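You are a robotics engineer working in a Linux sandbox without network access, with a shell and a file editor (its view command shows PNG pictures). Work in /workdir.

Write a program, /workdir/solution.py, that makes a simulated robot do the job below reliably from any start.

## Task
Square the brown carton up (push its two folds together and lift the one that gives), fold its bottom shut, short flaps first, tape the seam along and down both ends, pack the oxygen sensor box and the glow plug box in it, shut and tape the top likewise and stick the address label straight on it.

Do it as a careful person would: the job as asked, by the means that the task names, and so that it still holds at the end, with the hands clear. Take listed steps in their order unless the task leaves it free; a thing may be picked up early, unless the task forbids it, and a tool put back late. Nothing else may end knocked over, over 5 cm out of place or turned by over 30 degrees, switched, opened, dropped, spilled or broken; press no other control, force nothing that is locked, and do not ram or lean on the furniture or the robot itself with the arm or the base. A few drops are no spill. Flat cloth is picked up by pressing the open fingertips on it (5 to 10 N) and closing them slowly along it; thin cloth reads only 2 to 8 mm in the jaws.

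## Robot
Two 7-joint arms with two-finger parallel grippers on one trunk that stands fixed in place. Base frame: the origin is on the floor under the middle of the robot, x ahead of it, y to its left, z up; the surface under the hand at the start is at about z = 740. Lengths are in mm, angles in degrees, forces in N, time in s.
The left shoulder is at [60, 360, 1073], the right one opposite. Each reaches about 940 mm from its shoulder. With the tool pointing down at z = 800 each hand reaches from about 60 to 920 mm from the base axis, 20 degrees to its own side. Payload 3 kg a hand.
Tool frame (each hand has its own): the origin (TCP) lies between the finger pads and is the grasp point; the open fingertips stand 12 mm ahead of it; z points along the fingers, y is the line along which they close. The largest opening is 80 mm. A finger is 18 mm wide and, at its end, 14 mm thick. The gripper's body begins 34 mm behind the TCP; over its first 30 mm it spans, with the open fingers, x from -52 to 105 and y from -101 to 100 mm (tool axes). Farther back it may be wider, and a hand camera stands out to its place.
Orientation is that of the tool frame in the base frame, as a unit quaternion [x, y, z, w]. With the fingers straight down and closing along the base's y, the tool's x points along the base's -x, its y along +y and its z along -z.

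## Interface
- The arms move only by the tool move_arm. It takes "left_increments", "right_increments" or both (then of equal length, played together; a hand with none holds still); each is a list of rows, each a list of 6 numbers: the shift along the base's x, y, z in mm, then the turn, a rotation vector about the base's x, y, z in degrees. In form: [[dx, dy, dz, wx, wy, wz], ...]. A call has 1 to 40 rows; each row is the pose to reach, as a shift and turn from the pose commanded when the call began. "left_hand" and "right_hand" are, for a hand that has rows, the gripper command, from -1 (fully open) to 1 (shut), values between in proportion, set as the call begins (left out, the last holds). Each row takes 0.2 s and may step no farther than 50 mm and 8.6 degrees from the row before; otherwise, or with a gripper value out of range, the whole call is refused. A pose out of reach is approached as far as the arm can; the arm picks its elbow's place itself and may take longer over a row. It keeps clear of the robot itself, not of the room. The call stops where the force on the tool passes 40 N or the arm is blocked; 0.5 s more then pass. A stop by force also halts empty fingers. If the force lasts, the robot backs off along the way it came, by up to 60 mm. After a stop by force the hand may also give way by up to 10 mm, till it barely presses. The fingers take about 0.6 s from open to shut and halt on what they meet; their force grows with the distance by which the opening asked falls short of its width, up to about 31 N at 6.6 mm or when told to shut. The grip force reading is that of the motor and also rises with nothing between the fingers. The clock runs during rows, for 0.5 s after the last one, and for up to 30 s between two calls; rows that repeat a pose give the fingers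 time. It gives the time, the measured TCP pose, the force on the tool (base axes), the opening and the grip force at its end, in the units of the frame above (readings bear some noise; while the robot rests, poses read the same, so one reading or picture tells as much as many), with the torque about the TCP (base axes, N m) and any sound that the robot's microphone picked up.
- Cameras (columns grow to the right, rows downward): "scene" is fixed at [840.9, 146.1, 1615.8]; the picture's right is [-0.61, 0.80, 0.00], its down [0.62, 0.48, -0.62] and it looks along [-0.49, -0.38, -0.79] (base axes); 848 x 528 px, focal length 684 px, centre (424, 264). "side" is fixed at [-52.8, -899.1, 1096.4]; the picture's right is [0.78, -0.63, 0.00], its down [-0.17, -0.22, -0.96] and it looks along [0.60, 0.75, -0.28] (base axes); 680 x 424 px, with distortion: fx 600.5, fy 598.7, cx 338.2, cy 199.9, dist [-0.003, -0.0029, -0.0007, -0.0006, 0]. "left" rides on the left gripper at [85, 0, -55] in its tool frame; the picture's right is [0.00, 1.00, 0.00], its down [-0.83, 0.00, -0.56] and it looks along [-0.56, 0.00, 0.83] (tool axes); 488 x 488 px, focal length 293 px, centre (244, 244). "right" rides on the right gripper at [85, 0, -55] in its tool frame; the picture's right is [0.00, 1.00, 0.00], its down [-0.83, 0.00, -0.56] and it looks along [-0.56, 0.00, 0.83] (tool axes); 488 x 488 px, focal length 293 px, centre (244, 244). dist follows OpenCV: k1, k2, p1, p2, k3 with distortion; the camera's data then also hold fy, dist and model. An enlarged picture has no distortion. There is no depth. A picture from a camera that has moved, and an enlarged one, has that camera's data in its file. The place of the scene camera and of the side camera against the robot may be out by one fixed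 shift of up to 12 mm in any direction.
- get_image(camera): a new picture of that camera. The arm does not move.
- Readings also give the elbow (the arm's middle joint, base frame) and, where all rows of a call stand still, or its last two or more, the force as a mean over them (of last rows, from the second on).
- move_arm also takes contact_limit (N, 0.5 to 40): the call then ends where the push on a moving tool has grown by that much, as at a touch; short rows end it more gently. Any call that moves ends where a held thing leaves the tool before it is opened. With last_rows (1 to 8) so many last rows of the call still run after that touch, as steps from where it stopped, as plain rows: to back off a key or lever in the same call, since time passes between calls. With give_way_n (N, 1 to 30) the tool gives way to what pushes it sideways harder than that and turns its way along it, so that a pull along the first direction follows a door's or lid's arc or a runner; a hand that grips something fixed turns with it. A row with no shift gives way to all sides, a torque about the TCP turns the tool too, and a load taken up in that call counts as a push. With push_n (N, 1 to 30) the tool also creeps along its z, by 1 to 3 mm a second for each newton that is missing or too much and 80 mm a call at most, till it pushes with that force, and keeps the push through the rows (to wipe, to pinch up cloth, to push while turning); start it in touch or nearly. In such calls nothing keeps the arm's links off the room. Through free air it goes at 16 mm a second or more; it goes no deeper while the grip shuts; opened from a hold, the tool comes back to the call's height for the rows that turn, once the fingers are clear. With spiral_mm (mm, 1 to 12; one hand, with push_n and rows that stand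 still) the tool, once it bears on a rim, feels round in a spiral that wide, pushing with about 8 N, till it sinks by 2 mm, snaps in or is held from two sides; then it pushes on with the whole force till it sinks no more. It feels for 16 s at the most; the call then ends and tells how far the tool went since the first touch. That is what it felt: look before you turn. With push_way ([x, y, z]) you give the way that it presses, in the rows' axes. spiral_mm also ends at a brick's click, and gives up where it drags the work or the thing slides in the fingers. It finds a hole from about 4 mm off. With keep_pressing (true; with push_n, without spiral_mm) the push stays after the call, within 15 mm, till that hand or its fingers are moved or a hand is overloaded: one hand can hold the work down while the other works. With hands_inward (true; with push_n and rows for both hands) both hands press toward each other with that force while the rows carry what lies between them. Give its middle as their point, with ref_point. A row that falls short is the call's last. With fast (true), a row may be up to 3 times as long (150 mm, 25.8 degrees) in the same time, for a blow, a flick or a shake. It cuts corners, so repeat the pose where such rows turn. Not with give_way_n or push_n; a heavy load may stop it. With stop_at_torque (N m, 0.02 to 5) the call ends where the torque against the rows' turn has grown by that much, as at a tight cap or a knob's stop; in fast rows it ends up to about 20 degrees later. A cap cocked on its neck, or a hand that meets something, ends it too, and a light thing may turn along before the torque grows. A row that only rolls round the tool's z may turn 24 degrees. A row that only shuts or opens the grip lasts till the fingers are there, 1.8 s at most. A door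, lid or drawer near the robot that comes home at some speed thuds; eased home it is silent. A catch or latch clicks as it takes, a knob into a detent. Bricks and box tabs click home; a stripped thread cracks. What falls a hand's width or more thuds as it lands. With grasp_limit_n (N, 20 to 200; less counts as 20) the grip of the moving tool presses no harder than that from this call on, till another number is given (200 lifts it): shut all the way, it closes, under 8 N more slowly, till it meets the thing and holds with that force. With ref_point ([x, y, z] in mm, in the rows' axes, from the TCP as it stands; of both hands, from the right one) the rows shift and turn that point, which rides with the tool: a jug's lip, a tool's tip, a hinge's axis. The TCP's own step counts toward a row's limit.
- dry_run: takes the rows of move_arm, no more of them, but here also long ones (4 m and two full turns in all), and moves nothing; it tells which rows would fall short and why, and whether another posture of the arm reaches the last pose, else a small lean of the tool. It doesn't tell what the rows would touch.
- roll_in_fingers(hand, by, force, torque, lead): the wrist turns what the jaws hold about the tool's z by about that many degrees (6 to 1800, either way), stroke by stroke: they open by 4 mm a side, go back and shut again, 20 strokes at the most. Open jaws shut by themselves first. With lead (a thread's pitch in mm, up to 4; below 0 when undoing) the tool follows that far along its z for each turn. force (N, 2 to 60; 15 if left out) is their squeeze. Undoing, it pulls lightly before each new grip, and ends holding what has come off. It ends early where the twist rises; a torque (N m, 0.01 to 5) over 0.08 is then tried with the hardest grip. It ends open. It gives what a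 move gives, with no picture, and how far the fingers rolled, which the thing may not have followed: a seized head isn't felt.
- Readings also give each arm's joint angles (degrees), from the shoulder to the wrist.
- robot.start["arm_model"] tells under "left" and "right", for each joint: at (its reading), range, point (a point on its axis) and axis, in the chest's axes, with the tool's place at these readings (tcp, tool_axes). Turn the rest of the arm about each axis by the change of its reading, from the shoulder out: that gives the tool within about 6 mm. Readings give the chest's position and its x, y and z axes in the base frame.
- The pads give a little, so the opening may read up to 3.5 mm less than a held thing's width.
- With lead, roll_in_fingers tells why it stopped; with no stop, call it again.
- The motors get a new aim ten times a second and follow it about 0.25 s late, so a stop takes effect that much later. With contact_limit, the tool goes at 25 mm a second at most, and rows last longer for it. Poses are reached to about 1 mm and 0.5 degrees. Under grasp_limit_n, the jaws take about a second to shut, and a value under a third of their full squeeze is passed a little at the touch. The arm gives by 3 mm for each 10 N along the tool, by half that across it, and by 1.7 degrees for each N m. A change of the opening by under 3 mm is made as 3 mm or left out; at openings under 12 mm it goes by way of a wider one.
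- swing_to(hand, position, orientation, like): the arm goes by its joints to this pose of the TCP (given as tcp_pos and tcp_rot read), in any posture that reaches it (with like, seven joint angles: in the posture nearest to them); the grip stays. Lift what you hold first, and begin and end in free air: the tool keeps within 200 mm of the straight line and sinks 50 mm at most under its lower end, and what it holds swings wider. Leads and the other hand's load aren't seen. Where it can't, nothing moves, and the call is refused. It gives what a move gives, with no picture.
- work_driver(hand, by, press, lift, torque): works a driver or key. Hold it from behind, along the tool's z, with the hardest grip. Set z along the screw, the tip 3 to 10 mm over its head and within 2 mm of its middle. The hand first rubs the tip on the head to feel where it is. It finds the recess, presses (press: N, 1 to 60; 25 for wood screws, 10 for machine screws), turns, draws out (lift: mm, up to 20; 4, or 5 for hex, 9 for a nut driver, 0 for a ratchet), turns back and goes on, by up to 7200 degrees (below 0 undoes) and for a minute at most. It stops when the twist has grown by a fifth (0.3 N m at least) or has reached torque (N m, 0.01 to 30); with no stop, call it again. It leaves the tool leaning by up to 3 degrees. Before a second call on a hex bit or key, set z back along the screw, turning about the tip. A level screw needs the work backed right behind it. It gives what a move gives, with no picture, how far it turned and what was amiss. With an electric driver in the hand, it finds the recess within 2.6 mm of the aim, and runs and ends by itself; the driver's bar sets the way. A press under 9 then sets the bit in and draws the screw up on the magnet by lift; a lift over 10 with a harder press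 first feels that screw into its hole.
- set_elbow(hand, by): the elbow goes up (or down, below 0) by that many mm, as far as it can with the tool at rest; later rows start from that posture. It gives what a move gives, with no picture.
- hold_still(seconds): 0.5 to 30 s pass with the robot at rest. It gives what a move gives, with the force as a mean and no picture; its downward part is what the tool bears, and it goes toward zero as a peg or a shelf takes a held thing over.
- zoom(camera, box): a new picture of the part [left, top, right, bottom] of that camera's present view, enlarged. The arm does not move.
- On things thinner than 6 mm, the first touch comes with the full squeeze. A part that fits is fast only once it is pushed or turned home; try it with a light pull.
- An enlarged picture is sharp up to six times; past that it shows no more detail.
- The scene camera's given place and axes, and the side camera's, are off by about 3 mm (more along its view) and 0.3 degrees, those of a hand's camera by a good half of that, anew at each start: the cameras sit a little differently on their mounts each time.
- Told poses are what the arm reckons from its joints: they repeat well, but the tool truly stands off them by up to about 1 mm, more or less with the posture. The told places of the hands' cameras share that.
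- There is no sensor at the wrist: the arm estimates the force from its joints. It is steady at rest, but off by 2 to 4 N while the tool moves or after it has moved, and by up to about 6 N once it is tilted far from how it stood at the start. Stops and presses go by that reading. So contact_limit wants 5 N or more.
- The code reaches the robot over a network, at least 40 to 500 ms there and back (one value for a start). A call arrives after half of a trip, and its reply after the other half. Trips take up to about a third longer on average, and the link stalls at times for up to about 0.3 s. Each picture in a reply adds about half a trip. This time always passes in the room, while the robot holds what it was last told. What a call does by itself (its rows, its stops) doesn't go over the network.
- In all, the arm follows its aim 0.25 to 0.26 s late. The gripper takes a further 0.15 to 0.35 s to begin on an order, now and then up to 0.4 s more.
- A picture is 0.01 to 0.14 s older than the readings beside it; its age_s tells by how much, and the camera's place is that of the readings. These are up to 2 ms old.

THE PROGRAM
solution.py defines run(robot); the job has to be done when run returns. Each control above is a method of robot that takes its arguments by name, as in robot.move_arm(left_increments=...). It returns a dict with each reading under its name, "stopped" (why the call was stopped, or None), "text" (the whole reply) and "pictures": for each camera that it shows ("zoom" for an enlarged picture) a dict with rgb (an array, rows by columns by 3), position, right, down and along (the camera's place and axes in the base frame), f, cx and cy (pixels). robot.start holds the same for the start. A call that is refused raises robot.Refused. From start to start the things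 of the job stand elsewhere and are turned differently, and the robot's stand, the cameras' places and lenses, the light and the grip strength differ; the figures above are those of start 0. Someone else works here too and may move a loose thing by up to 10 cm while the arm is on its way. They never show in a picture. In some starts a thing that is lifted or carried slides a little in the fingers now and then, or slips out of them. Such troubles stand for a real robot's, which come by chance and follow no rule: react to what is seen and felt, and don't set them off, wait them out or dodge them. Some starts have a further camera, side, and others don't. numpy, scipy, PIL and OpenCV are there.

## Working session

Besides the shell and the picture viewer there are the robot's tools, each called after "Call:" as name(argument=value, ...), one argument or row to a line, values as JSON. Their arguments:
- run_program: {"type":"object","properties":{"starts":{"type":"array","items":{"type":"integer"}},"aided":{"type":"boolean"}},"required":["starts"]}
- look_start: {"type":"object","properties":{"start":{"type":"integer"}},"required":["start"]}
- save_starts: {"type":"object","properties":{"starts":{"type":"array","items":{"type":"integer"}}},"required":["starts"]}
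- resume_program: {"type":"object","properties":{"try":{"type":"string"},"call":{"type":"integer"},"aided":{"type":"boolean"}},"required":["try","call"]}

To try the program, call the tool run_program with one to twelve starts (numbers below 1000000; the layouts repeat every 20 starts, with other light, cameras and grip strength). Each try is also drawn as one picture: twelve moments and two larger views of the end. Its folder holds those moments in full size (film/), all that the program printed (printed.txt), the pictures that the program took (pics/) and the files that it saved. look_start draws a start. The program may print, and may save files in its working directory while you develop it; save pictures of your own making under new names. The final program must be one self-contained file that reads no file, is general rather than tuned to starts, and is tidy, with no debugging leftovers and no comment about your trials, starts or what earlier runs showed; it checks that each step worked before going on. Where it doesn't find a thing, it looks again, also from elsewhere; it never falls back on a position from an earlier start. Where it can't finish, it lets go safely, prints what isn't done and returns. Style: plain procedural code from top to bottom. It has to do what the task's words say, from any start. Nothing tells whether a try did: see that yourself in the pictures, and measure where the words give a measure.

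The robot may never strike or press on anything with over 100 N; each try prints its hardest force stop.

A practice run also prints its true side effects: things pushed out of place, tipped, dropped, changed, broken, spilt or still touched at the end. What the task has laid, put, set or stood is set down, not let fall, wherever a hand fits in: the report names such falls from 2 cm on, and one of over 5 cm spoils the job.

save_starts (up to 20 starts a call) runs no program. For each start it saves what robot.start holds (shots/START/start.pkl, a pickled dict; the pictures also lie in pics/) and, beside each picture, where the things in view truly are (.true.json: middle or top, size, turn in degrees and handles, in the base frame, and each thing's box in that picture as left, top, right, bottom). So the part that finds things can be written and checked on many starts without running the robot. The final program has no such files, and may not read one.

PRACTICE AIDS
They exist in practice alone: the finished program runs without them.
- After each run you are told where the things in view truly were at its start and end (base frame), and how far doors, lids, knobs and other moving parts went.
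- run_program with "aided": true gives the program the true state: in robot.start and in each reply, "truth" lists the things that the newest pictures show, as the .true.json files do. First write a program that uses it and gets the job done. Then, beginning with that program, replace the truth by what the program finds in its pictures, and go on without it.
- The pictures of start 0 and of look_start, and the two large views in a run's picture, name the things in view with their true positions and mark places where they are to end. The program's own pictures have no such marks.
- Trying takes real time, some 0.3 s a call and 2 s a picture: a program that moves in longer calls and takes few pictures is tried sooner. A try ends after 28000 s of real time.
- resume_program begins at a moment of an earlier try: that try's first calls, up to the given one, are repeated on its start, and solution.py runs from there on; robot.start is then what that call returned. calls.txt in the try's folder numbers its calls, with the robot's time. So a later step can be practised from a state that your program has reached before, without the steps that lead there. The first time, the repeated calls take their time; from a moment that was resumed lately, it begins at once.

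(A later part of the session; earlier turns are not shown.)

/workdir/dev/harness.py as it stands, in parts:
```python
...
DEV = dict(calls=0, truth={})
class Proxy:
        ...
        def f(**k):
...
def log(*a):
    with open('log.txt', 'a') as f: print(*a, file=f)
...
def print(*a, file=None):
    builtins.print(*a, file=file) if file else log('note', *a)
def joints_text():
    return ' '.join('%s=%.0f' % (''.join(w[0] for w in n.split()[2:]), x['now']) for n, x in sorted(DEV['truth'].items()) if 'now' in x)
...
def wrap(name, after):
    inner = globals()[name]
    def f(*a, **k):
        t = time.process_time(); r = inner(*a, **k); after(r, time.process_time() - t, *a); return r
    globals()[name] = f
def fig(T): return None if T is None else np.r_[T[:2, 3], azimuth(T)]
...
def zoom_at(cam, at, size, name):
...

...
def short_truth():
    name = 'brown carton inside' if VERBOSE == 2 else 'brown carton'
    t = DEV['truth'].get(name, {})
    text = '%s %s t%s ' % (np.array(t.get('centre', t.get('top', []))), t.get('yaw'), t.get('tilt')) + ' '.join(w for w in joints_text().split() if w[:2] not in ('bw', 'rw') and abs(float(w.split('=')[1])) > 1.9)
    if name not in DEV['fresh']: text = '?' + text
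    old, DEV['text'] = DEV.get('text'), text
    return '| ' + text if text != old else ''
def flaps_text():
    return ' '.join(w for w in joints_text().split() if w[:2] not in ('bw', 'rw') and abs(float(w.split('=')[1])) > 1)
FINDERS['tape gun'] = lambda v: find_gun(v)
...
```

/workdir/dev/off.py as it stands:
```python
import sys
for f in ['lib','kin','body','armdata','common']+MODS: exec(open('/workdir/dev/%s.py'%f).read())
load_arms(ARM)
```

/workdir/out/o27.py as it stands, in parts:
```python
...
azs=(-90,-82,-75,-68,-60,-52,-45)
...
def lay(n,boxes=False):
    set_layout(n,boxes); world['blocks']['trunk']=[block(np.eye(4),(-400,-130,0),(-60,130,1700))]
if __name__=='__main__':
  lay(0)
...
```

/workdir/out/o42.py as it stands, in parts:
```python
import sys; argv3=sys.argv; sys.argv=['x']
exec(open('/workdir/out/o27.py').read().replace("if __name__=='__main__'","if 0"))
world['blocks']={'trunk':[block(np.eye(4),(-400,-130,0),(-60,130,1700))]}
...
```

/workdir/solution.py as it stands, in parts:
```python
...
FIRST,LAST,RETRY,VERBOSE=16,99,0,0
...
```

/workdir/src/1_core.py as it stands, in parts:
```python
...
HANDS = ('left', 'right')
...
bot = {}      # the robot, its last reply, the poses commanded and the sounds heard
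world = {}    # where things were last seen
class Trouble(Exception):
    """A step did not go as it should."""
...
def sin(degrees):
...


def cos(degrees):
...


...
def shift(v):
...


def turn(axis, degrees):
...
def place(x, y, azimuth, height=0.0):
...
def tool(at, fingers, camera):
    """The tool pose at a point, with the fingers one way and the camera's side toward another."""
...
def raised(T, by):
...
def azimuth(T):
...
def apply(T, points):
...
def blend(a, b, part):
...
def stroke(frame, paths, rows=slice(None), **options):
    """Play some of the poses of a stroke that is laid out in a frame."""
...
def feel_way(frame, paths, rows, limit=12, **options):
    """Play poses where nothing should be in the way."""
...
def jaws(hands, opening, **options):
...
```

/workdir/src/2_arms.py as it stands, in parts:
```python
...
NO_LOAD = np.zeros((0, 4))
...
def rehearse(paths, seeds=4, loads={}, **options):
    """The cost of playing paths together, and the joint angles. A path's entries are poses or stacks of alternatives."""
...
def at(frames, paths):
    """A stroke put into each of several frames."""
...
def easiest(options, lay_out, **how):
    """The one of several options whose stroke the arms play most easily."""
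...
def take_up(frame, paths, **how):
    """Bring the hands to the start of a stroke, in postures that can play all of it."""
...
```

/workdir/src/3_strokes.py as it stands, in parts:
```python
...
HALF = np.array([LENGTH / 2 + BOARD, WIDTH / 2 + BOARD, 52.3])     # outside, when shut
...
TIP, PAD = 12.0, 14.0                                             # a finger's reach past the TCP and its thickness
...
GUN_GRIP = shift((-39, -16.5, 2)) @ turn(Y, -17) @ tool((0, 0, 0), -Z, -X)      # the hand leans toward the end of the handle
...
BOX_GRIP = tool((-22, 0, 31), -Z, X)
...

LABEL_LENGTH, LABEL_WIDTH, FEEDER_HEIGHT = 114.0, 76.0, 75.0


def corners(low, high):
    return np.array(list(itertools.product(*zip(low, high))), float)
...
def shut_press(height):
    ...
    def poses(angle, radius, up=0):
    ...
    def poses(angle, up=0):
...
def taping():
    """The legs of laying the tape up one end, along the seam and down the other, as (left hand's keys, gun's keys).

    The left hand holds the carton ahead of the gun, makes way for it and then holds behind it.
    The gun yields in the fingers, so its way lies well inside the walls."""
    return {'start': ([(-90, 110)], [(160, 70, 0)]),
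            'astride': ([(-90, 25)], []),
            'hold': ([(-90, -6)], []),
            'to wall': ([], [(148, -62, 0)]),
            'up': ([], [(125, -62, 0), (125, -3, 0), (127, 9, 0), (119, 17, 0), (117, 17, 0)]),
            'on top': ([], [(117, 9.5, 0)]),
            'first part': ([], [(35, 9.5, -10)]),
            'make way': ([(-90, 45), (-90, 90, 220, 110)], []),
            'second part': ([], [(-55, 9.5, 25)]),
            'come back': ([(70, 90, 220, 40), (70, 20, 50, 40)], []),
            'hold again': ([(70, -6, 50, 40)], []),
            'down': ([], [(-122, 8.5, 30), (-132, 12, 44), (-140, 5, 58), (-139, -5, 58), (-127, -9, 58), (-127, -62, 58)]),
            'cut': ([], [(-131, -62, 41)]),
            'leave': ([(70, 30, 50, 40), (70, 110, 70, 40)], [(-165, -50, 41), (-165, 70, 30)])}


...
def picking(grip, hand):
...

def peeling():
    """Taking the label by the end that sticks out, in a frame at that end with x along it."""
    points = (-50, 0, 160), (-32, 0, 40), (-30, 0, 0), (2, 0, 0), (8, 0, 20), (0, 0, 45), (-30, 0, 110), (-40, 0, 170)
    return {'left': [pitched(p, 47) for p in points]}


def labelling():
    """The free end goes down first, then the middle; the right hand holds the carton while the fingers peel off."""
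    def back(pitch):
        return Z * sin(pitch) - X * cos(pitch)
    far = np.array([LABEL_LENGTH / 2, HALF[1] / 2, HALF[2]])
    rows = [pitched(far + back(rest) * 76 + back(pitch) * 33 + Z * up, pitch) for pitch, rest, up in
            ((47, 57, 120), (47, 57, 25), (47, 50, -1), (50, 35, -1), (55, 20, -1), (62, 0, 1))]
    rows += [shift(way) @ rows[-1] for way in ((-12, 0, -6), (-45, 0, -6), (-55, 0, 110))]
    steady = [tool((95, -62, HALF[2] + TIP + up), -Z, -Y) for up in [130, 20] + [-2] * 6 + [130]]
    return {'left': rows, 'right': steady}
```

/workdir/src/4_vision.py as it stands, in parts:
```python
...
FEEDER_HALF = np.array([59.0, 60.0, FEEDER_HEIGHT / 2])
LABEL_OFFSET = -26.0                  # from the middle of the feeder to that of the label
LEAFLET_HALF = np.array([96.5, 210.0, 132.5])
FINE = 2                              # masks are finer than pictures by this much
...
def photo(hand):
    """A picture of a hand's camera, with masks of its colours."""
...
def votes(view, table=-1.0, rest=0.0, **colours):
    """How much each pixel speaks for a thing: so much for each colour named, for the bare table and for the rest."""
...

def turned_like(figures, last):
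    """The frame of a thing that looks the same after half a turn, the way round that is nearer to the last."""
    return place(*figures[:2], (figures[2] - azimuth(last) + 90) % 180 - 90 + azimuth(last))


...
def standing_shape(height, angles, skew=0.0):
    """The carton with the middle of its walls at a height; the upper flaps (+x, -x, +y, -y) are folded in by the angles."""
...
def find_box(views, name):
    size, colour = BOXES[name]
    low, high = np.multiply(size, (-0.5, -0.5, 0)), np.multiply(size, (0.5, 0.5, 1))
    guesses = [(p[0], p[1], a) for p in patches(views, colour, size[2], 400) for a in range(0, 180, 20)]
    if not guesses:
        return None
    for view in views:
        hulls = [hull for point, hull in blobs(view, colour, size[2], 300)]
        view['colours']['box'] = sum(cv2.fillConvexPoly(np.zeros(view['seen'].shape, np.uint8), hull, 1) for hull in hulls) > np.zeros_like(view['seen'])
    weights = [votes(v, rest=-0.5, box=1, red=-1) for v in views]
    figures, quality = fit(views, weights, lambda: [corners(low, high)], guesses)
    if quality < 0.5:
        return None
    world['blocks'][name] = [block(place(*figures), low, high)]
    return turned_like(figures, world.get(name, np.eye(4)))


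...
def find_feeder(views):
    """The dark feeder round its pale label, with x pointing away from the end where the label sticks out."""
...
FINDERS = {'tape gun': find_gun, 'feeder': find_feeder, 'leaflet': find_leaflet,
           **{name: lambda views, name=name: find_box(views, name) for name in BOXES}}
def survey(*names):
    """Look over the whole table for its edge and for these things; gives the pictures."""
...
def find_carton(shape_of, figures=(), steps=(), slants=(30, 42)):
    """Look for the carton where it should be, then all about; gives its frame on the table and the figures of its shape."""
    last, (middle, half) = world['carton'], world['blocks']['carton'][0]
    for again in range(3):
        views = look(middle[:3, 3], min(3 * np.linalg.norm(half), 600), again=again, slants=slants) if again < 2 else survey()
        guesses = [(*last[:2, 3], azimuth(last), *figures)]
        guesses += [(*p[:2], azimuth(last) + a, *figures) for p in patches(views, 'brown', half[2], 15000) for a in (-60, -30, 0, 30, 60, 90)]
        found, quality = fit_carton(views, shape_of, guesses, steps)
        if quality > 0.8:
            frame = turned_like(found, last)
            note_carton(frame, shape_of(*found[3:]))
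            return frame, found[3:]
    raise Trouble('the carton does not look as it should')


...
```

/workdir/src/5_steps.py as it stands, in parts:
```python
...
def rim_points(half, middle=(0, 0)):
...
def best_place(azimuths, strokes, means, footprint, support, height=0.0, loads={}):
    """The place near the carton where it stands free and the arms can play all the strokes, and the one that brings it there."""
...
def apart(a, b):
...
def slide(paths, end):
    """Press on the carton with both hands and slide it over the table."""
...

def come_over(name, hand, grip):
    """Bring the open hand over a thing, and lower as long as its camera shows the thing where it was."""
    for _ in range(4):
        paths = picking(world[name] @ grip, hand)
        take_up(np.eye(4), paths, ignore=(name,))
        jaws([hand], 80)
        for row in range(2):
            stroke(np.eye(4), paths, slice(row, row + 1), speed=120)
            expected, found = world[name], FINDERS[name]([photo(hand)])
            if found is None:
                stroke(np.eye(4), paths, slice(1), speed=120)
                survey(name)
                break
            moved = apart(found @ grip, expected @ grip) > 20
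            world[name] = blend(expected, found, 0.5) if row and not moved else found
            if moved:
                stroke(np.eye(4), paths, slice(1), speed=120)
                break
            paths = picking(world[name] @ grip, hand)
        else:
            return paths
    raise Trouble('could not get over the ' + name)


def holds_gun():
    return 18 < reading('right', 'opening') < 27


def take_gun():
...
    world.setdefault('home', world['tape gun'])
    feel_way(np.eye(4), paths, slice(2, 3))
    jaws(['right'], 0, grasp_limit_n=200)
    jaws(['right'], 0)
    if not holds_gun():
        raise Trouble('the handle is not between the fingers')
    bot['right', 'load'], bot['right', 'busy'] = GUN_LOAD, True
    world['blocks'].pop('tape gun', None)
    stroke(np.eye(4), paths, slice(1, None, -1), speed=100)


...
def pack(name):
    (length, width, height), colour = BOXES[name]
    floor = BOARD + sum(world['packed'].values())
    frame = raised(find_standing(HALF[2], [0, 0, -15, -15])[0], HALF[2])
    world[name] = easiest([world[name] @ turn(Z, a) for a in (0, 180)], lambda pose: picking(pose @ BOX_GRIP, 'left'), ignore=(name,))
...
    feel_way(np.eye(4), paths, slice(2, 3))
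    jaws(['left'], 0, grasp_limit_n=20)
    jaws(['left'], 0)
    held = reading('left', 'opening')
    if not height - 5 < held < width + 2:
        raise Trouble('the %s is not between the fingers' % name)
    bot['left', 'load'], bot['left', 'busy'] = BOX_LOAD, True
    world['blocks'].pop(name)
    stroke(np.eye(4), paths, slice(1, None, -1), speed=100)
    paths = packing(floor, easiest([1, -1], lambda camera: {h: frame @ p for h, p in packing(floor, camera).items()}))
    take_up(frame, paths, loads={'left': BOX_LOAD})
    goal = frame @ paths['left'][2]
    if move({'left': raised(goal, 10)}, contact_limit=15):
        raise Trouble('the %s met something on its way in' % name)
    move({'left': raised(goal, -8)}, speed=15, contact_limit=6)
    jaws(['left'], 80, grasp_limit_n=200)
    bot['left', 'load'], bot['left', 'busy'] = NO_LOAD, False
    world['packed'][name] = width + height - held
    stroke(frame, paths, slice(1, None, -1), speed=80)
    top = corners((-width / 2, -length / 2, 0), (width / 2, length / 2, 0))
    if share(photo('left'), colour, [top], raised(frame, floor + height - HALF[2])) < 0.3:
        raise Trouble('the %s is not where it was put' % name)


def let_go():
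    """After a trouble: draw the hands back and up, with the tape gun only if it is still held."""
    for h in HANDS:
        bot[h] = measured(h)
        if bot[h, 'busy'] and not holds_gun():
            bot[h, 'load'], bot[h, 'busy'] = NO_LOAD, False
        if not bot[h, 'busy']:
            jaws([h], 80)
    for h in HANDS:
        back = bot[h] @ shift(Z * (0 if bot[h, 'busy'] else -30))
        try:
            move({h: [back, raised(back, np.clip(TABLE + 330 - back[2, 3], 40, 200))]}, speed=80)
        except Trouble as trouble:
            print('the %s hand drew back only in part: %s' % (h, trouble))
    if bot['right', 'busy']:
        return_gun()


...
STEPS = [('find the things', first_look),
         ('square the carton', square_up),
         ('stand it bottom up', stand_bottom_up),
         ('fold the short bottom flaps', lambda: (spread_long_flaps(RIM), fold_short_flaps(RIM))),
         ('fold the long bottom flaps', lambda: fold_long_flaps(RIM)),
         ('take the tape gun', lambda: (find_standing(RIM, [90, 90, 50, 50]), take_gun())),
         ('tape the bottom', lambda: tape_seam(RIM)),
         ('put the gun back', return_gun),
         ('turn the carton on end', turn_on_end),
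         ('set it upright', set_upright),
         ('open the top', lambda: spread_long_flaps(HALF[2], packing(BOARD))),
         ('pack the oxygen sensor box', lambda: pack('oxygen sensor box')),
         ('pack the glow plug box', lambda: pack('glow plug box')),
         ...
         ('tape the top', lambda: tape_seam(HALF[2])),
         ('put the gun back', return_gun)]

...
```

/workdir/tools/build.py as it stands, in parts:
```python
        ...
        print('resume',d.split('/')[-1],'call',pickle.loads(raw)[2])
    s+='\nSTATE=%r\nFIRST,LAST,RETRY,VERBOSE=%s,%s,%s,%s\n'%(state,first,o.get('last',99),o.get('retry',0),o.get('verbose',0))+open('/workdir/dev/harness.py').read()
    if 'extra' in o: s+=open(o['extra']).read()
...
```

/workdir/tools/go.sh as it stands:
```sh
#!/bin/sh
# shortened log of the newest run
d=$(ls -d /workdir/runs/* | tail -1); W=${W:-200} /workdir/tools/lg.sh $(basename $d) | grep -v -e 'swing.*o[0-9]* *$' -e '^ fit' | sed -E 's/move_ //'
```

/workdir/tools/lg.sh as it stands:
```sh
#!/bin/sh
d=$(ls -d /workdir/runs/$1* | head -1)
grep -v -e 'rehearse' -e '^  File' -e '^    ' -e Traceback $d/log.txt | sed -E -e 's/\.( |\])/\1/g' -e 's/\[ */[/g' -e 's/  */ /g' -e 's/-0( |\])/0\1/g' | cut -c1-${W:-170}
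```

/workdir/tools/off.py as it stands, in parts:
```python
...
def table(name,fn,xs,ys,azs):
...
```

```bash
cd /workdir && W=400 tools/go.sh | sed -E 's/L\[[^]]*\] F\[[^]]*\] o[0-9]+ //' | tr '\n' ' ' | sed -E 's/key/\nkey/g' | cut -c1-260
```

```text
STEP 16 x call 349 t 799.9  #350 swing R[483 -513 1206] F[-1 0 -4] o22.1 [-0.3 0.1 -0.1]   #351 swing R[677 -126 1095] F[-4 0 -8] o22.1 [0.4 0.3 -0.5]   #352 swing R[678 -126 1095] F[-4 0 -8] o22.1 [0.3 0.3 -0.4] gap32   #353 R[678 -127 1096] F[-3 0 -9] o22.1 
key (125, -62, 0)  #357 R[648 -142 964] F[3 4 -8] o22.1 ['heard: rip'] [1 -0.3 -0.1]  
key (125, -52, 0)  #358 R[648 -142 974] F[1 3 -8] o22.3 ['heard: snap, rip'] [0.8 -0.3 -0.5]  
key (125, -42, 0)  #359 R[648 -142 983] F[1 3 -10] o22.3 [1 -0.2 -0.4]  
key (125, -30, 0)  #360 R[648 -142 996] F[1 2 -8] o22.3 ['heard: rip'] [0.8 -0.2 -0.3]  
key (125, -18, 0)  #361 R[648 -142 1008] F[1 2 -10] o22.3 ['heard: rip'] [0.9 -0.2 -0.2]  
key (125, -10, 0)  #362 R[648 -142 1016] F[3 3 -10] o22.3 [0.8 -0.1 -0.2]  
key (125, -3, 0)  #363 R[648 -142 1023] F[0 2 -8] o22.3 [0.7 -0.2 -0.4]  
key (127, 9, 0)  #364 R[648 -141 1034] F[-2 2 -9] o22.1 [0.4 0.5 -0.3]  
key (119, 17, 0)  #365 R[642 -145 1042] F[-3 2 -10] o22.1 [0.6 0.6 -0.5]  
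key (117, 17, 0)  #366 R[640 -146 1042] F[-3 1 -8] o22.1 [0.4 0.4 -0.4]   #367 R[639 -146 1041] F[-3 1 -8] o22.1 [0.3 0.4 -0.4]   #368 R[639 -146 1039] F[-3 1 -8] o22.1 [0.2 0.5 -0.6]   #369 R[639 -146 1037] F[-3 0 -8] o22.1 [0.4 0.4 -0.4]   #370 R[639 -146 10
key (-122, 8.5, 30)  #377 R[341 -296 1028] F[-2 1 1] o21.8 ['heard: rip, rip'] [0.5 -0.2 -0.4]  
key (-132, 12, 44)  #378 R[296 -318 1010] F[-4 2 -7] o22.1 [0.2 0.4 -0.6]  
key (-140, 5, 58)  #379 R[258 -336 974] F[-2 3 -8] o22.1 [0.3 0.6 -0.4]  
key (-139, -5, 58)  #380 R[259 -336 963] F[-2 1 -7] o22.1 [0.3 0.5 -0.3]  
key (-127, -9, 58)  #381 R[269 -332 960] F[-8 -2 -6] o22.1 ['heard: rip'] [-0.2 1.2 -0.4]  
key (-127, -20, 58)  #382 R[269 -331 949] F[-8 -1 -6] o22.1 ['heard: rip'] [-0.1 1.2 -0.4]  
key (-127, -32, 58)  #383 R[269 -331 937] F[-8 -1 -5] o22.1 [-0.2 0.9 -0.3]  
key (-127, -42, 58)  #384 R[269 -331 927] F[-8 -1 -6] o22.1 ['heard: rip'] [-0.2 1 -0.4]  
key (-127, -52, 58)  #385 R[269 -331 917] F[-8 -2 -6] o22.1 ['heard: snap, rip'] [0 1.1 -0.4]  
key (-127, -62, 58)  #386 R[269 -331 907] F[-9 0 -7] o22.1 ['heard: rip'] [-0.2 1.1 -0.6]   #387 R[303 -314 941] F[-6 -2 -7] o22.3 ['heard: snap'] [0.1 0.8 -0.4]   #388 R[303 -314 1088] F[-4 1 -8] o22.3 [0.3 0.4 -0.5]  DONE to 16 call 388 
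```

```bash
cd /workdir && sed -i 's/(148, -62, 0)/(148, -47, 0)/; s/(125, -62, 0)/(125, -47, 0)/; s/(-127, -62, 58)/(-127, -47, 58)/; s/(-131, -62, 41)/(-131, -47, 41)/; s/(-165, -50, 41)/(-165, -35, 41)/' src/3_strokes.py && cat > out/o45.py <<'E'
import sys; sys.argv=['x']
exec(open('/workdir/out/o27.py').read().replace("if __name__=='__main__'","if 0"))
def pitched(point,pitch,cam): return tool(point, X * cos(pitch) - Z * sin(pitch), Y*cam)
def labelling(cam,flap):
    def back(pitch): return Z * sin(pitch) - X * cos(pitch)
    far = np.array([LABEL_LENGTH / 2, flap*HALF[1] / 2, HALF[2]])
    rows = [pitched(far + back(rest) * 76 + back(pitch) * 33 + Z * up, pitch,cam) for pitch, rest, up in
            ((47, 57, 120), (47, 57, 25), (47, 50, -1), (50, 35, -1), (55, 20, -1), (62, 0, 1))]
    rows += [shift(way) @ rows[-1] for way in ((-12, 0, -6), (-45, 0, -6), (-55, 0, 110))]
    steady = [tool((95, -62*flap, HALF[2] + TIP + up), -Z, -Y*flap) for up in [130, 20] + [-2] * 6 + [130]]
    return {'left': rows, 'right': steady}
lay(0)
xs,ys=(440,500,560,620),(-300,-250,-200,-150,-100)
for cam,flap,azs in ((1,1,(-60,-30,0,15,30,45)),(-1,1,(-60,-30,0,15,30,45)),(1,-1,(-180,-165,-150,-135,-120,-90)),(-1,-1,(-180,-165,-150,-135,-120,-90))):
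    p=labelling(cam,flap)
    table('cam%d flap%d both'%(cam,flap),lambda C:rehearse(at([place(*c,HALF[2]) for c in C],p),seeds=12)[0],xs,ys,azs)
    table('left only',lambda C:rehearse(at([place(*c,HALF[2]) for c in C],{'left':p['left']}),seeds=12)[0],xs,ys,azs)
for cam in (1,-1):
  out=[]
  for n in range(20):
    lay(n); f=world['feeder']@shift((LABEL_OFFSET-LABEL_LENGTH/2,0,FEEDER_HEIGHT))
    points = (-50, 0, 160), (-32, 0, 40), (-30, 0, 0), (2, 0, 0), (8, 0, 20), (0, 0, 45), (-30, 0, 110), (-40, 0, 170)
    out.append('%d(%d):%.0f'%(n,azimuth(f),rehearse(at([f],{'left':[pitched(p,47,cam) for p in points]}),seeds=20,ignore=('feeder',))[0][0]))
  print(cam,*out)
E
python3 out/o45.py
```

```text
## cam1 flap1 both 1.3s cols y (-300, -250, -200, -150, -100) az (-60, -30, 0, 15, 30, 45)
440   0  0  0  0 13 |   6  0  0  0  2 |  69 51 32 16  5 |  75 81 65 45 28 |  54 58 68 77 59 |  38 37 45 52 68
500   0  0  0  0  1 |   4  0  0  0  3 |  57 40 25 12  3 |  70 71 55 38 22 |  39 56 70 71 53 |   # 31 50 58 66
560   0  0  0  0  0 |   1  0  0  0  0 |  41 28 16  6  1 |  74 61 45 30 17 |  44 58 70 67 51 |   # 31 58 69 73
620   0  0  0  0  0 |   0  0  0  0  0 |  92 80 71 65 62 |   #  #  #  #  # |   #  #  #  # 88 |   #  #  #  #  #
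## left only 0.5s cols y (-300, -250, -200, -150, -100) az (-60, -30, 0, 15, 30, 45)
440   0  0  0  0 12 |   0  0  0  0  2 |   0  0  0  0  0 |   0  0  0  0  0 |   6  0  0  0  0 |   6  1  0  0  0
500   0  0  0  0  1 |   0  0  0  0  2 |   0  0  0  0  0 |   0  0  0  0  0 |   0  0  0  0  0 |   #  0  0  0  0
560   0  0  0  0  0 |   0  0  0  0  0 |   0  0  0  0  0 |   0  0  0  0  0 |   0  0  0  0  0 |   #  0  0  0  0
620   0  0  0  0  0 |   0  0  0  0  0 |   0  0  0  0  0 |   0  0  0  0  0 |   #  0  0  0  0 |   #  #  0  0  0
## cam-1 flap1 both 1.1s cols y (-300, -250, -200, -150, -100) az (-60, -30, 0, 15, 30, 45)
440   0  0  0  3  3 |  22 14 11  7  8 |  69 51 44 35 23 |  76 81 65 48 44 |  52 58 68 77 59 |  37 39 49 52 69
500   0  0  0  0  0 |  22 11  2 11 93 |  57 48 43 32 19 |  70 72 56 47 41 |  39 56 70 71 53 |   # 33 56 62 66
560   0  0  0  0  0 |  12  5  1  1  1 |  48 44 36 25 14 |  74 61 48 45 37 |  44 58 70 67 51 |   # 31 64 63 68
620   0  0  0  0  0 |   4  1  1  0  0 |   #  # 91 81 73 |   #  #  #  #  # |   #  #  #  # 90 |   #  #  #  #  #
## left only 0.4s cols y (-300, -250, -200, -150, -100) az (-60, -30, 0, 15, 30, 45)
440   0  0  0  3  3 |   5  8 10  7  7 |   0  0  0  0  0 |   1  0  0  0  0 |   5  0  0  0  0 |   5  1  0  0  0
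500   0  0  0  0  0 |   4  3  1 11 93 |   0  0  0  0  0 |   0  0  0  0  0 |   0  0  0  0  0 |   #  0  0  0  0
560   0  0  0  0  0 |   0  0  0  0  0 |   0  0  0  0  0 |   0  0  0  0  0 |   0  0  0  0  0 |   #  0  0  0  0
620   0  0  0  0  0 |   0  0  0  0  0 |   0  0  0  0  0 |   0  0  0  0  0 |   #  0  0  0  0 |   #  #  0  0  0
## cam1 flap-1 both 1.1s cols y (-300, -250, -200, -150, -100) az (-180, -165, -150, -135, -120, -90)
440   #  # 17 14  6 |  11 14 11 12 10 |   7 12 11 10 10 |   0  8 10  2  1 |  21  6 10  4  1 |  74 86 72 62 47
500   #  #  # 10  2 |   # 79  9 10 10 |   2 10 10 10  9 |   2  0 10  4  1 |  32 15  9  2  1 |  76 82 71 56 40
560   #  #  #  #  # |   #  #  # 10 10 |   # 47 10  4  6 |   1  0  7 10 10 |  23 11  3  7  1 |  64 72 59 40 24
620   #  #  #  #  # |   #  #  #  #  # |   #  #  # 10  8 |   #  0  0  9 10 |  10  4  0  1  3 |  79 67 51 36 24
## left only 0.4s cols y (-300, -250, -200, -150, -100) az (-180, -165, -150, -135, -120, -90)
440   #  # 10 10  6 |   6  9  7 10 10 |   6 10 10 10 10 |   0  8 10  2  1 |   0  0  8  4  1 |   0  0  0  5  8
500   #  #  # 10  1 |   # 79  9 10 10 |   2 10 10 10  9 |   0  0 10  4  1 |   0  0  4  2  1 |   0  0  0  1  6
560   #  #  #  #  # |   #  #  # 10 10 |   # 47 10  4  6 |   0  0  7 10 10 |   0  0  0  7  1 |   0  0  0  0  1
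620   #  #  #  #  # |   #  #  #  #  # |   #  #  # 10  8 |   #  0  0  9 10 |   0  0  0  0  3 |   0  0  0  0  0
## cam-1 flap-1 both 1.1s cols y (-300, -250, -200, -150, -100) az (-180, -165, -150, -135, -120, -90)
440   #  #  7  3  0 |   5  5  4  2  0 |   1  2  1  0  0 |   0  0  0  0  0 |  21  5  1  0  0 |  74 86 72 57 39
500   #  #  #  0  0 |   # 48  0  0  0 |   0  0  0  0  0 |   2  0  0  0  0 |  32 15  4  0  0 |  76 82 71 55 34
560   #  #  #  #  # |   #  #  #  0  0 |   #  8  0  0  0 |   1  0  0  0  0 |  23 11  2  0  0 |  64 72 59 40 22
620   #  #  #  #  # |   #  #  #  #  # |   #  #  #  0  0 |   #  0  0  0  0 |  10  4  0  0  0 |  79 67 51 36 24
## left only 0.4s cols y (-300, -250, -200, -150, -100) az (-180, -165, -150, -135, -120, -90)
440   #  #  0  0  0 |   0  0  0  0  0 |   0  0  0  0  0 |   0  0  0  0  0 |   0  0  0  0  0 |   0  0  0  0  0
500   #  #  #  0  0 |   # 48  0  0  0 |   0  0  0  0  0 |   0  0  0  0  0 |   0  0  0  0  0 |   0  0  0  0  0
560   #  #  #  #  # |   #  #  #  0  0 |   #  8  0  0  0 |   0  0  0  0  0 |   0  0  0  0  0 |   0  0  0  0  0
620   #  #  #  #  # |   #  #  #  #  # |   #  #  #  0  0 |   #  0  0  0  0 |   0  0  0  0  0 |   0  0  0  0  0
1 0(0):0 1(25):0 2(15):0 3(0):0 4(0):0 5(0):0 6(-13):42 7(0):0 8(3):7 9(-8):0 10(-22):0 11(21):0 12(17):0 13(-9):2 14(0):0 15(28):0 16(0):1 17(15):0 18(-10):0 19(24):0
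-1 0(0):0 1(25):0 2(15):0 3(0):0 4(0):0 5(0):0 6(-13):71 7(0):0 8(3):6 9(-8):0 10(-22):0 11(21):0 12(17):0 13(-9):2 14(0):0 15(28):0 16(0):1 17(15):0 18(-10):0 19(24):0
```

```bash
cd /workdir && cat > out/o46.py <<'E'
import sys; sys.argv=['x']
exec(open('/workdir/out/o27.py').read().replace("if __name__=='__main__'","if 0"))
def pitched(point,pitch,cam): return tool(point, X * cos(pitch) - Z * sin(pitch), Y*cam)
for n in (6,8,13,16,14):
    lay(n); f=world['feeder']@shift((LABEL_OFFSET-LABEL_LENGTH/2,0,FEEDER_HEIGHT)); print(n,f[:3,3],azimuth(f))
    points = (-40, 0, 160), (-32, 0, 40), (-30, 0, 0), (2, 0, 0), (8, 0, 20), (0, 0, 45), (-20, 0, 110), (-20, 0, 170)
    for cam in (1,-1):
      for hand in HANDS:
        for pitch in (47,55,62):
          c,tr=rehearse(at([f],{hand:[pitched(p,pitch,cam) for p in points]}),seeds=60,ignore=('feeder',)); print('  ',cam,hand,pitch,c.round(1),tr[hand][0,0].round(),end=';')
        print()
E
python3 out/o46.py; python3 tools/layouts.py | cut -c1-200
```

```text
6 [446.5 233.1 815. ] -13.999999999999998
   1 left 47 [18.9] [  57.  -44.  -57.  170. -114.   24.   -4.];   1 left 55 [25.6] [  71.  -68.  -70.  171. -101.   51.  -25.];   1 left 62 [9.7] [ 69. -57. -64. 169. -85.  44. -30.];
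   1 right 47 [0.4] [  40.   36.   37.   94.  -69.   73. -152.];   1 right 55 [0.4] [  38.   35.   37.   93.  -61.   69. -157.];   1 right 62 [0.4] [  36.   35.   38.   93.  -55.   66. -162.];
   -1 left 47 [19.4] [  58.  -45.  -59.  171. -114.   25. -185.];   -1 left 55 [19.9] [  64.  -53.  -63.  171.  -96.   36. -202.];   -1 left 62 [71.8] [  76.  -71.  -70.  168.  -92.   59. -209.];
   -1 right 47 [0.4] [ 39.  37.  39.  93. -70.  74.  28.];   -1 right 55 [0.4] [ 37.  36.  38.  93. -62.  69.  23.];   -1 right 62 [0.4] [ 36.  35.  37.  93. -54.  66.  18.];
8 [430.1 197.7 815. ] 3.0000000000000004
   1 left 47 [3.9] [ 40. -31. -16. 170. -93.  25.  19.];   1 left 55 [6.2] [ 34. -30. -12. 170. -73.  21.   0.];   1 left 62 [5.7] [ 53. -33. -31. 168. -66.  31.  -9.];
   1 right 47 [0.4] [  35.   21.   34.  114.  -73.   52. -158.];   1 right 55 [0.4] [  33.   21.   35.  113.  -62.   49. -166.];   1 right 62 [0.4] [  31.   22.   35.  112.  -53.   48. -174.];
   -1 left 47 [4.] [  39.  -31.  -15.  170.  -93.   25. -161.];   -1 left 55 [6.2] [  36.  -31.  -14.  170.  -74.   22. -179.];   -1 left 62 [5.7] [  55.  -34.  -33.  168.  -67.   32. -188.];
   -1 right 47 [0.4] [ 34.  22.  35. 114. -73.  52.  23.];   -1 right 55 [0.4] [ 32.  22.  36. 113. -63.  49.  14.];   -1 right 62 [0.4] [ 30.  22.  36. 112. -53.  48.   6.];
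13 [459. 174. 815.] -9.0
   1 left 47 [1.3] [   1.  -20.   18.  158. -120.    2.   41.];   1 left 55 [7.7] [ 35. -22. -18. 164. -81.  11.  -6.];   1 left 62 [9.5] [ 35. -23. -15. 166. -52.  14. -31.];
   1 right 47 [0.4] [  32.   25.   37.  110.  -70.   61. -153.];   1 right 55 [0.4] [  30.   24.   36.  109.  -61.   57. -160.];   1 right 62 [0.4] [  30.   24.   35.  108.  -52.   54. -167.];
   -1 left 47 [0.3] [ -11.  -21.   31.  155. -130.   -2. -126.];   -1 left 55 [7.8] [  32.  -22.  -16.  164.  -80.   10. -186.];   -1 left 62 [15.3] [  55.  -26.  -36.  164.  -66.   21. -201.];
   -1 right 47 [0.4] [ 33.  25.  36. 110. -70.  61.  27.];   -1 right 55 [0.4] [ 30.  24.  37. 109. -61.  57.  20.];   -1 right 62 [0.4] [ 29.  24.  36. 108. -52.  55.  13.];
16 [428. 140. 815.] 0.0
   1 left 47 [0.3] [ 25. -24.   8. 165. -85.  19.  22.];   1 left 55 [0.5] [ 43. -24. -11. 165. -71.  23.   5.];   1 left 62 [1.1] [ 61. -27. -29. 163. -64.  30.  -4.];
   1 right 47 [0.4] [  30.   14.   35.  124.  -71.   48. -155.];   1 right 55 [0.3] [  29.   13.   34.  123.  -60.   45. -164.];   1 right 62 [0.4] [  28.   13.   34.  122.  -50.   43. -173.];
   -1 left 47 [0.3] [  25.  -24.    8.  165.  -85.   19. -158.];   -1 left 55 [0.5] [  40.  -24.   -8.  165.  -70.   22. -175.];   -1 left 62 [1.1] [  66.  -28.  -35.  163.  -66.   33. -183.];
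   -1 right 47 [0.4] [ 30.  14.  35. 124. -71.  48.  25.];   -1 right 55 [0.3] [ 29.  13.  34. 123. -60.  45.  16.];   -1 right 62 [0.3] [ 28.  13.  34. 122. -50.  43.   7.];
14 [780.  80. 815.] 0.0
   1 left 47 [0.2] [  5.  30.  18. 103. -75.  21.  -7.];   1 left 55 [0.2] [  9.  29.  14. 103. -51.  23. -27.];   1 left 62 [0.2] [ 10.  29.  14. 101. -36.  29. -40.];
   1 right 47 [0.2] [  19.   43.   21.   82.  -69.   36. -189.];   1 right 55 [0.5] [   3.   52.   47.   78.  -76.   51. -196.];   1 right 62 [6.7] [   3.   55.   50.   73.  -69.   57. -203.];
   -1 left 47 [0.2] [   6.   29.   17.  103.  -75.   21. -187.];   -1 left 55 [0.6] [ 62.  36. -41. 106.  18.  15. 106.];   -1 left 62 [0.6] [ 55.  34. -35. 102.  14.  24. 108.];
   -1 right 47 [0.2] [ 18.  43.  22.  82. -70.  37.  -8.];   -1 right 55 [0.2] [ 19.  44.  21.  79. -55.  40. -21.];   -1 right 62 [0.2] [ 19.  45.  23.  75. -45.  45. -30.];
0 ('oxy', [353, -21], 133) ('glo', [326, 179], -155) ('lab', [511, 40], -90) ('red', [384, -636], 10) ('lea', [769, -300], -90) ('car', [370, -300], -90)
1 ('oxy', [401, 19], 117) ('glo', [454, 201], 45) ('lab', [613, 49], -65) ('car', [445, -310], -86)
2 ('oxy', [352, -4], 86) ('glo', [427, 153], -64) ('lab', [568, -49], -74) ('car', [383, -302], -80)
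3 ('oxy', [421, 2], 171) ('glo', [388, 141], 60) ('lab', [611, 90], -90) ('red', [484, -586], 10)
4 ('oxy', [310, 40], -2) ('glo', [283, 150], -118) ('lab', [511, 90], -90) ('red', [384, -586], 10) ('lea', [769, -250], -90) ('car', [370, -250], -90)
5 ('oxy', [285, 34], 179) ('glo', [319, 108], -166) ('lab', [511, 40], -90) ('lea', [769, -300], -90) ('car', [436, -266], -97)
6 ('oxy', [438, 59], 5) ('glo', [372, 191], -42) ('lab', [527, 213], -104) ('red', [463, -541], 14) ('car', [419, -246], -76)
7 ('oxy', [257, 59], 92) ('glo', [378, 84], 116) ('lab', [511, -10], -90) ('car', [370, -350], -90)
8 ('oxy', [307, 109], -113) ('glo', [407, 259], 89) ('lab', [513, 202], -87) ('lea', [725, -158], -93) ('car', [463, -244], -98)
9 ('oxy', [407, 32], 18) ('glo', [496, 181], 22) ('lab', [676, 27], -98) ('red', [506, -531], 11)
10 ('oxy', [509, 26], -41) ('glo', [555, 184], -22) ('lab', [722, -32], -112)
11 ('oxy', [412, 158], -156) ('glo', [393, 301], -35) ('lab', [613, 185], -69) ('lea', [860, -107], -93) ('car', [551, -160], -74)
12 ('oxy', [313, -8], -40) ('glo', [445, 140], -141) ('lab', [573, -26], -73)
13 ('oxy', [311, 43], -88) ('glo', [403, 194], 64) ('lab', [541, 161], -99) ('car', [375, -264], -91)
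14 ('oxy', [654, 48], -149) ('glo', [631, 187], -78) ('red', [743, -581], 12) ('car', [636, -290], -78)
15 ('oxy', [447, 225], -96) ('glo', [320, 209], 68) ('lab', [607, 130], -62) ('lea', [779, -188], -93) ('car', [422, -206], -112)
16 ('oxy', [357, 129], -177) ('glo', [296, 239], 77) ('lab', [511, 140], -90) ('red', [384, -536], 10) ('lea', [769, -200], -90) ('car', [428, -186], -85)
17 ('oxy', [486, 51], 7) ('glo', [563, 215], -93) ('lab', [721, 110], -75) ('car', [560, -225], -64)
18 ('oxy', [374, 71], -9) ('glo', [391, 190], -175) ('lab', [596, 75], -101) ('lea', [830, -202], -87) ('car', [447, -216], -70)
19 ('oxy', [317, -47], 95) ('glo', [367, 128], -38) ('lab', [547, 11], -66) ('lea', [797, -480], -86)
```

```bash
cd /workdir && cat > out/o45.py <<'E'
import sys; sys.argv=['x']
exec(open('/workdir/out/o27.py').read().replace("if __name__=='__main__'","if 0"))
def pitched(point,pitch,cam): return tool(point, X * cos(pitch) - Z * sin(pitch), Y*cam)
def labelling(cam,flap):
    def back(pitch): return Z * sin(pitch) - X * cos(pitch)
    far = np.array([LABEL_LENGTH / 2, flap*HALF[1] / 2, HALF[2]])
    rows = [pitched(far + back(rest) * 76 + back(pitch) * 33 + Z * up, pitch,cam) for pitch, rest, up in
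            ((47, 57, 120), (47, 57, 25), (47, 50, -1), (50, 35, -1), (55, 20, -1), (62, 0, 1))]
    rows += [shift(way) @ rows[-1] for way in ((-12, 0, -6), (-45, 0, -6), (-55, 0, 110))]
    steady = [tool((95, -62*flap, HALF[2] + TIP + up), -Z, -Y*flap) for up in [130, 20] + [-2] * 6 + [130]]
    return {'right': rows, 'left': steady}
lay(0)
xs,ys=(440,500,560,620),(-300,-250,-200,-150,-100)
for cam,flap,azs in ((-1,-1,(0,15,30,45,60)),(1,-1,(0,15,30,45,60)),(1,1,(-180,-165,-150,-135,-120)),(-1,1,(-180,-165,-150,-135,-120))):
    p=labelling(cam,flap)
    table('cam%d flap%d both'%(cam,flap),lambda C:rehearse(at([place(*c,HALF[2]) for c in C],p),seeds=12)[0],xs,ys,azs)
E
python3 out/o45.py
```

```text
## cam-1 flap-1 both 1.0s cols y (-300, -250, -200, -150, -100) az (0, 15, 30, 45, 60)
440  76  #  # 13  2 |  10 10 50 88 14 |  11  2 17 67 48 |   7 11 11  5 10 |   1  1  1  1  4
500   # 25 11  3  0 |  31 67 26 10 15 |   7  4 17 10  6 |   1  1  5  9 12 |   1  1  1  1  1
560   #  #  9  4  0 |   #  9  4  9 11 |   4  9  8 11 10 |   1  1  1  2  6 |   1  1  1  1  1
620   #  #  # 44  0 |   #  # 28  0  8 |   #  1  6 11  0 |  35  1  1  1  1 |   1  1  1  1  1
## cam1 flap-1 both 0.9s cols y (-300, -250, -200, -150, -100) az (0, 15, 30, 45, 60)
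440   #  #  # 15  4 |  21  # 70 90 21 |   9 20 15 48 50 |   2  6  9 10 10 |   0  0  0  0  0
500   # 50 20  5  0 |  22 70 30 10 24 |   2  6 10 15  7 |   0  0  0  1  3 |   0  0  0  0  0
560   #  # 19  8  0 |   # 18  4  3 32 |   0  1  4  8 15 |   0  0  0  0  0 |   0  0  0  0  0
620   #  #  # 51  5 |   #  # 77 10 12 |   #  1  1  4  5 |  34  0  0  0  0 |   0  0  0  0  0
## cam1 flap1 both 1.0s cols y (-300, -250, -200, -150, -100) az (-180, -165, -150, -135, -120)
440   0  0  0  0  0 |   0  0  0  0  0 |   0  1  1  1  1 |   0  0  1  5 10 |   0  0  1  5 12
500   0  0  0  0  0 |   6  4  1  0  0 |   7  8 13 14 13 |   3 10 17 22 36 |   0  0  8 25 50
560   8  2  2  2  2 |  34 30 19 11  6 |  43 41 47 55 57 |  20 43 68 89  # |   #  4 30 75  #
620   #  #  #  #  # |   #  #  #  #  # |   #  #  #  #  # |   #  #  #  #  # |   #  #  #  #  #
## cam-1 flap1 both 0.9s cols y (-300, -250, -200, -150, -100) az (-180, -165, -150, -135, -120)
440   0  0  0  0  0 |   0  0  0  0  0 |   0  1  1  1  0 |   0  0  1  5 10 |   0  0  1  5 13
500   0  0  0  0  0 |   6  5  0  0  0 |   7  8 12 13 12 |   3 10 16 20 36 |   0  0  7 25 50
560   8  3  2  2  2 |  34 32 18 11  6 |  43 44 47 55 58 |  20 41 68 89  # |   #  5 29 68  #
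620   #  #  #  #  # |   #  #  #  #  # |   #  #  #  #  # |   #  #  #  #  # |   #  # 70  #  #
```

```bash
cd /workdir && python3 - <<'E'
p='/workdir/src/3_strokes.py'; s=open(p).read()
a=s.index('def peeling')
s=s[:a]+'''def peeling():
    """Scoop up the end of the label that sticks out of the feeder, and draw it off."""
    end = np.array([LABEL_OFFSET - LABEL_LENGTH / 2, 0, FEEDER_HEIGHT])
    points = (-50, 0, 180), (-40, 0, 70), (-30, 0, 0), (2, 0, 0), (8, 0, 12), (9, 0, 22), (3, 0, 45), (-25, 0, 110), (-50, 0, 180)
    return {'right': [pitched(end + p, 47) for p in points]}


def labelling():
    """The free end goes down first, then the middle; the left hand holds the carton while the fingers peel off."""
    def back(pitch):
        return Z * sin(pitch) - X * cos(pitch)
    far = LABEL_PLACE + X * LABEL_LENGTH / 2
    rows = [pitched(far + back(rest) * 76 + back(pitch) * 33 + Z * up, pitch) for pitch, rest, up in
            ((47, 57, 120), (47, 57, 25), (47, 57, 15), (47, 50, -1), (50, 35, -1), (55, 20, -1), (62, 0, 1))]
    rows += [shift(way) @ rows[-1] for way in ((-12, 0, -6), (-50, 0, -6), (-60, 0, 130))]
    steady = [tool((95, 62, HALF[2] + TIP + up), -Z, Y) for up in [150, 20] + [-2] * 7 + [150]]
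    return {'right': rows, 'left': steady}


def smoothing():
    """The fingertips press the label down, from the end that was laid first."""
    ways = [(44, 90)] + [(x, up) for x in (44, 22, 0, -22, -44) for up in (8, -3, 8)] + [(-44, 130)]
    return {'right': [tool(LABEL_PLACE + (x, 0, TIP + up), -Z, -X) for x, up in ways]}
'''
s=s.replace("LABEL_LENGTH, LABEL_WIDTH, FEEDER_HEIGHT = 114.0, 76.0, 75.0","""LABEL_LENGTH, LABEL_WIDTH, FEEDER_HEIGHT = 114.0, 76.0, 75.0
LABEL_OFFSET = -26.0                                              # from the middle of the feeder to that of the label
LABEL_PLACE = np.array([0, -HALF[1] / 2, HALF[2]])                # the middle of one long flap
LABEL_LOAD = np.array([(x, 0, z, 24) for x in (-18, 18) for z in (30, 65, 95)], float)""")
open(p,'w').write(s)

p='/workdir/src/4_vision.py'; s=open(p).read()
s=s.replace("LABEL_OFFSET = -26.0                  # from the middle of the feeder to that of the label\n","")
s=s.replace('''    if not guesses:
        return None
    weights = [votes(v, rest=-1, dark=1) for v in views]''','''    guesses += [figures_of(world['feeder'])] if 'feeder' in world else []
    if not guesses:
        return None
    weights = [votes(v, rest=-1, dark=1) for v in views]''')
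s=s.replace("def turned_like(","def figures_of(frame):\n    return (*frame[:2, 3], azimuth(frame))\n\n\ndef turned_like(")
s=s.replace("guesses = [(*last[:2, 3], azimuth(last), *figures)]","guesses = [(*figures_of(last), *figures)]")
open(p,'w').write(s)

p='/workdir/src/5_steps.py'; s=open(p).read()
a=s.index('def come_over'); b=s.index('def holds_gun')
s=s[:a]+'''def come_over(name, paths):
    """Bring the open hand over a thing, and lower as long as its camera shows the thing where it was; gives the thing's frame."""
    (hand, poses), = paths.items()
    for _ in range(4):
        take_up(world[name], paths, ignore=(name,))
        jaws([hand], 80)
        for row in range(2):
            expected = world[name]
            stroke(expected, paths, slice(row, row + 1), speed=120)
            found = FINDERS[name]([photo(hand)])
            if found is None or apart(found @ poses[2], expected @ poses[2]) > 20:
                break
            world[name] = blend(expected, found, 0.5) if row else found
        else:
            return world[name]
        stroke(expected, paths, slice(1), speed=120)
        if found is None:
            survey(name)
        else:
            world[name] = found
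    raise Trouble('could not get over the ' + name)


'''+s[b:]
s=s.replace('''    paths = come_over('tape gun', 'right', GUN_GRIP)
    world.setdefault('home', world['tape gun'])
    feel_way(np.eye(4), paths, slice(2, 3))''','''    paths = picking(GUN_GRIP, 'right')
    frame = come_over('tape gun', paths)
    world.setdefault('home', frame)
    feel_way(frame, paths, slice(2, 3))''')
s=s.replace('''    world['blocks'].pop('tape gun', None)
    stroke(np.eye(4), paths''','''    world['blocks'].pop('tape gun', None)
    stroke(frame, paths''')
s=s.replace('''    world[name] = easiest([world[name] @ turn(Z, a) for a in (0, 180)], lambda pose: picking(pose @ BOX_GRIP, 'left'), ignore=(name,))
    paths = come_over(name, 'left', BOX_GRIP)
    feel_way(np.eye(4), paths, slice(2, 3))''','''    world[name] = easiest([world[name] @ turn(Z, a) for a in (0, 180)], lambda pose: picking(pose @ BOX_GRIP, 'left'), ignore=(name,))
    paths = picking(BOX_GRIP, 'left')
    box = come_over(name, paths)
    feel_way(box, paths, slice(2, 3))''')
s=s.replace('''    world['blocks'].pop(name)
    stroke(np.eye(4), paths''','''    world['blocks'].pop(name)
    stroke(box, paths''')
s=s.replace('''def let_go():''','''def find_shut():
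    return raised(find_carton(lambda: standing_shape(HALF[2], [90] * 4))[0], HALF[2])


def take_label():
    paths = peeling()
    feeder = come_over('feeder', paths)
    stroke(feeder, paths, slice(2, 3), opening=36)
    feel_way(feeder, paths, slice(3, 5), speed=20)
    stroke(feeder, paths, slice(5, 6), speed=12, opening=0)
    jaws(['right'], 0)
    stroke(feeder, paths, slice(6, None), speed=40)
    bot['right', 'load'], bot['right', 'busy'] = LABEL_LOAD, True


def place_for_label():
    find_shut()
    goal = best_place(np.arange(30, 76, 5), [labelling(), smoothing()], shut_press(0), rim_points(HALF), rim_points((90, 50)), HALF[2])
    if apart(goal, world['carton']) > 1:
        slide(shut_press(HALF[2]), goal)
        find_shut()


def stick_label():
    frame, paths = raised(world['carton'], HALF[2]), labelling()
    take_up(frame, paths, loads={'right': LABEL_LOAD})
    jaws(['left'], 20)
    stroke(frame, paths, slice(1, 2), speed=100)
    stroke(frame, paths, slice(2, 3), speed=25)
    stroke(frame, paths, slice(3, 7), speed=20)
    jaws(['right'], 24)
    bot['right', 'load'], bot['right', 'busy'] = NO_LOAD, False
    stroke(frame, paths, slice(7, 9), speed=15)
    stroke(frame, paths, slice(9, None), speed=80)


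def smooth_label():
    frame, paths = raised(world['carton'], HALF[2]), smoothing()
    take_up(frame, paths)
    stroke(frame, paths, slice(1, 2), speed=60, opening=26)
    stroke(frame, paths, slice(2, -1), speed=20)
    stroke(frame, paths, slice(-1, None), speed=100)


def let_go():''')
s=s.replace("""         ('put the gun back', return_gun)]""","""         ('put the gun back', return_gun),
         ('turn the carton for the label', place_for_label),
         ('take the label', take_label),
         ('stick the label on', stick_label),
         ('smooth the label', smooth_label)]""")
open(p,'w').write(s)
p='/workdir/dev/harness.py'; s=open(p).read()
s=s.replace("name = 'brown carton inside' if VERBOSE == 2 else 'brown carton'","name = {2: 'brown carton inside', 3: 'address label', 4: 'red tape gun'}.get(VERBOSE, 'brown carton')")
s=s.replace("t.get('tilt')) + ' '.join(w for w in joints_text().split() if w[:2] not in ('bw', 'rw') and abs(float(w.split('=')[1])) > 1.9)","t.get('tilt')) + ' '.join(w for w in joints_text().split() if VERBOSE < 3 and w[:2] not in ('bw', 'rw') and abs(float(w.split('=')[1])) > 1.9 and abs(float(w.split('=')[1]) - 90) > 1.1)")
s=s.replace("if w[:2] not in ('bw', 'rw') and abs(float(w.split('=')[1])) > 1)","if w[:2] not in ('bw', 'rw') and abs(float(w.split('=')[1])) > 1 and abs(float(w.split('=')[1]) - 90) > 1.1)")
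s+='''
FINDERS['feeder'] = lambda v: find_feeder(v)
wrap('find_feeder', lambda r, t, *a: log(' feeder', fig(r), DEV['truth'].get('label feeder', {}).get('centre'), DEV['truth'].get('label feeder', {}).get('yaw')))
'''
open(p,'w').write(s)
E
cat > dev/x.py <<'E'
def chk():
    f=find_shut()
    zoom_at('right',apply(f,LABEL_PLACE[None])[0],300,'i0'); zoom_at('left',apply(f,LABEL_PLACE[None])[0],300,'i1')
    log(DEV['truth']['address label'], apply(f,LABEL_PLACE[None])[0], azimuth(f))
STEPS.append(('x',chk))
E
python3 tools/build.py from=092:18 verbose=3 extra=dev/x.py
```

```text
resume 092_start0 call 380
```

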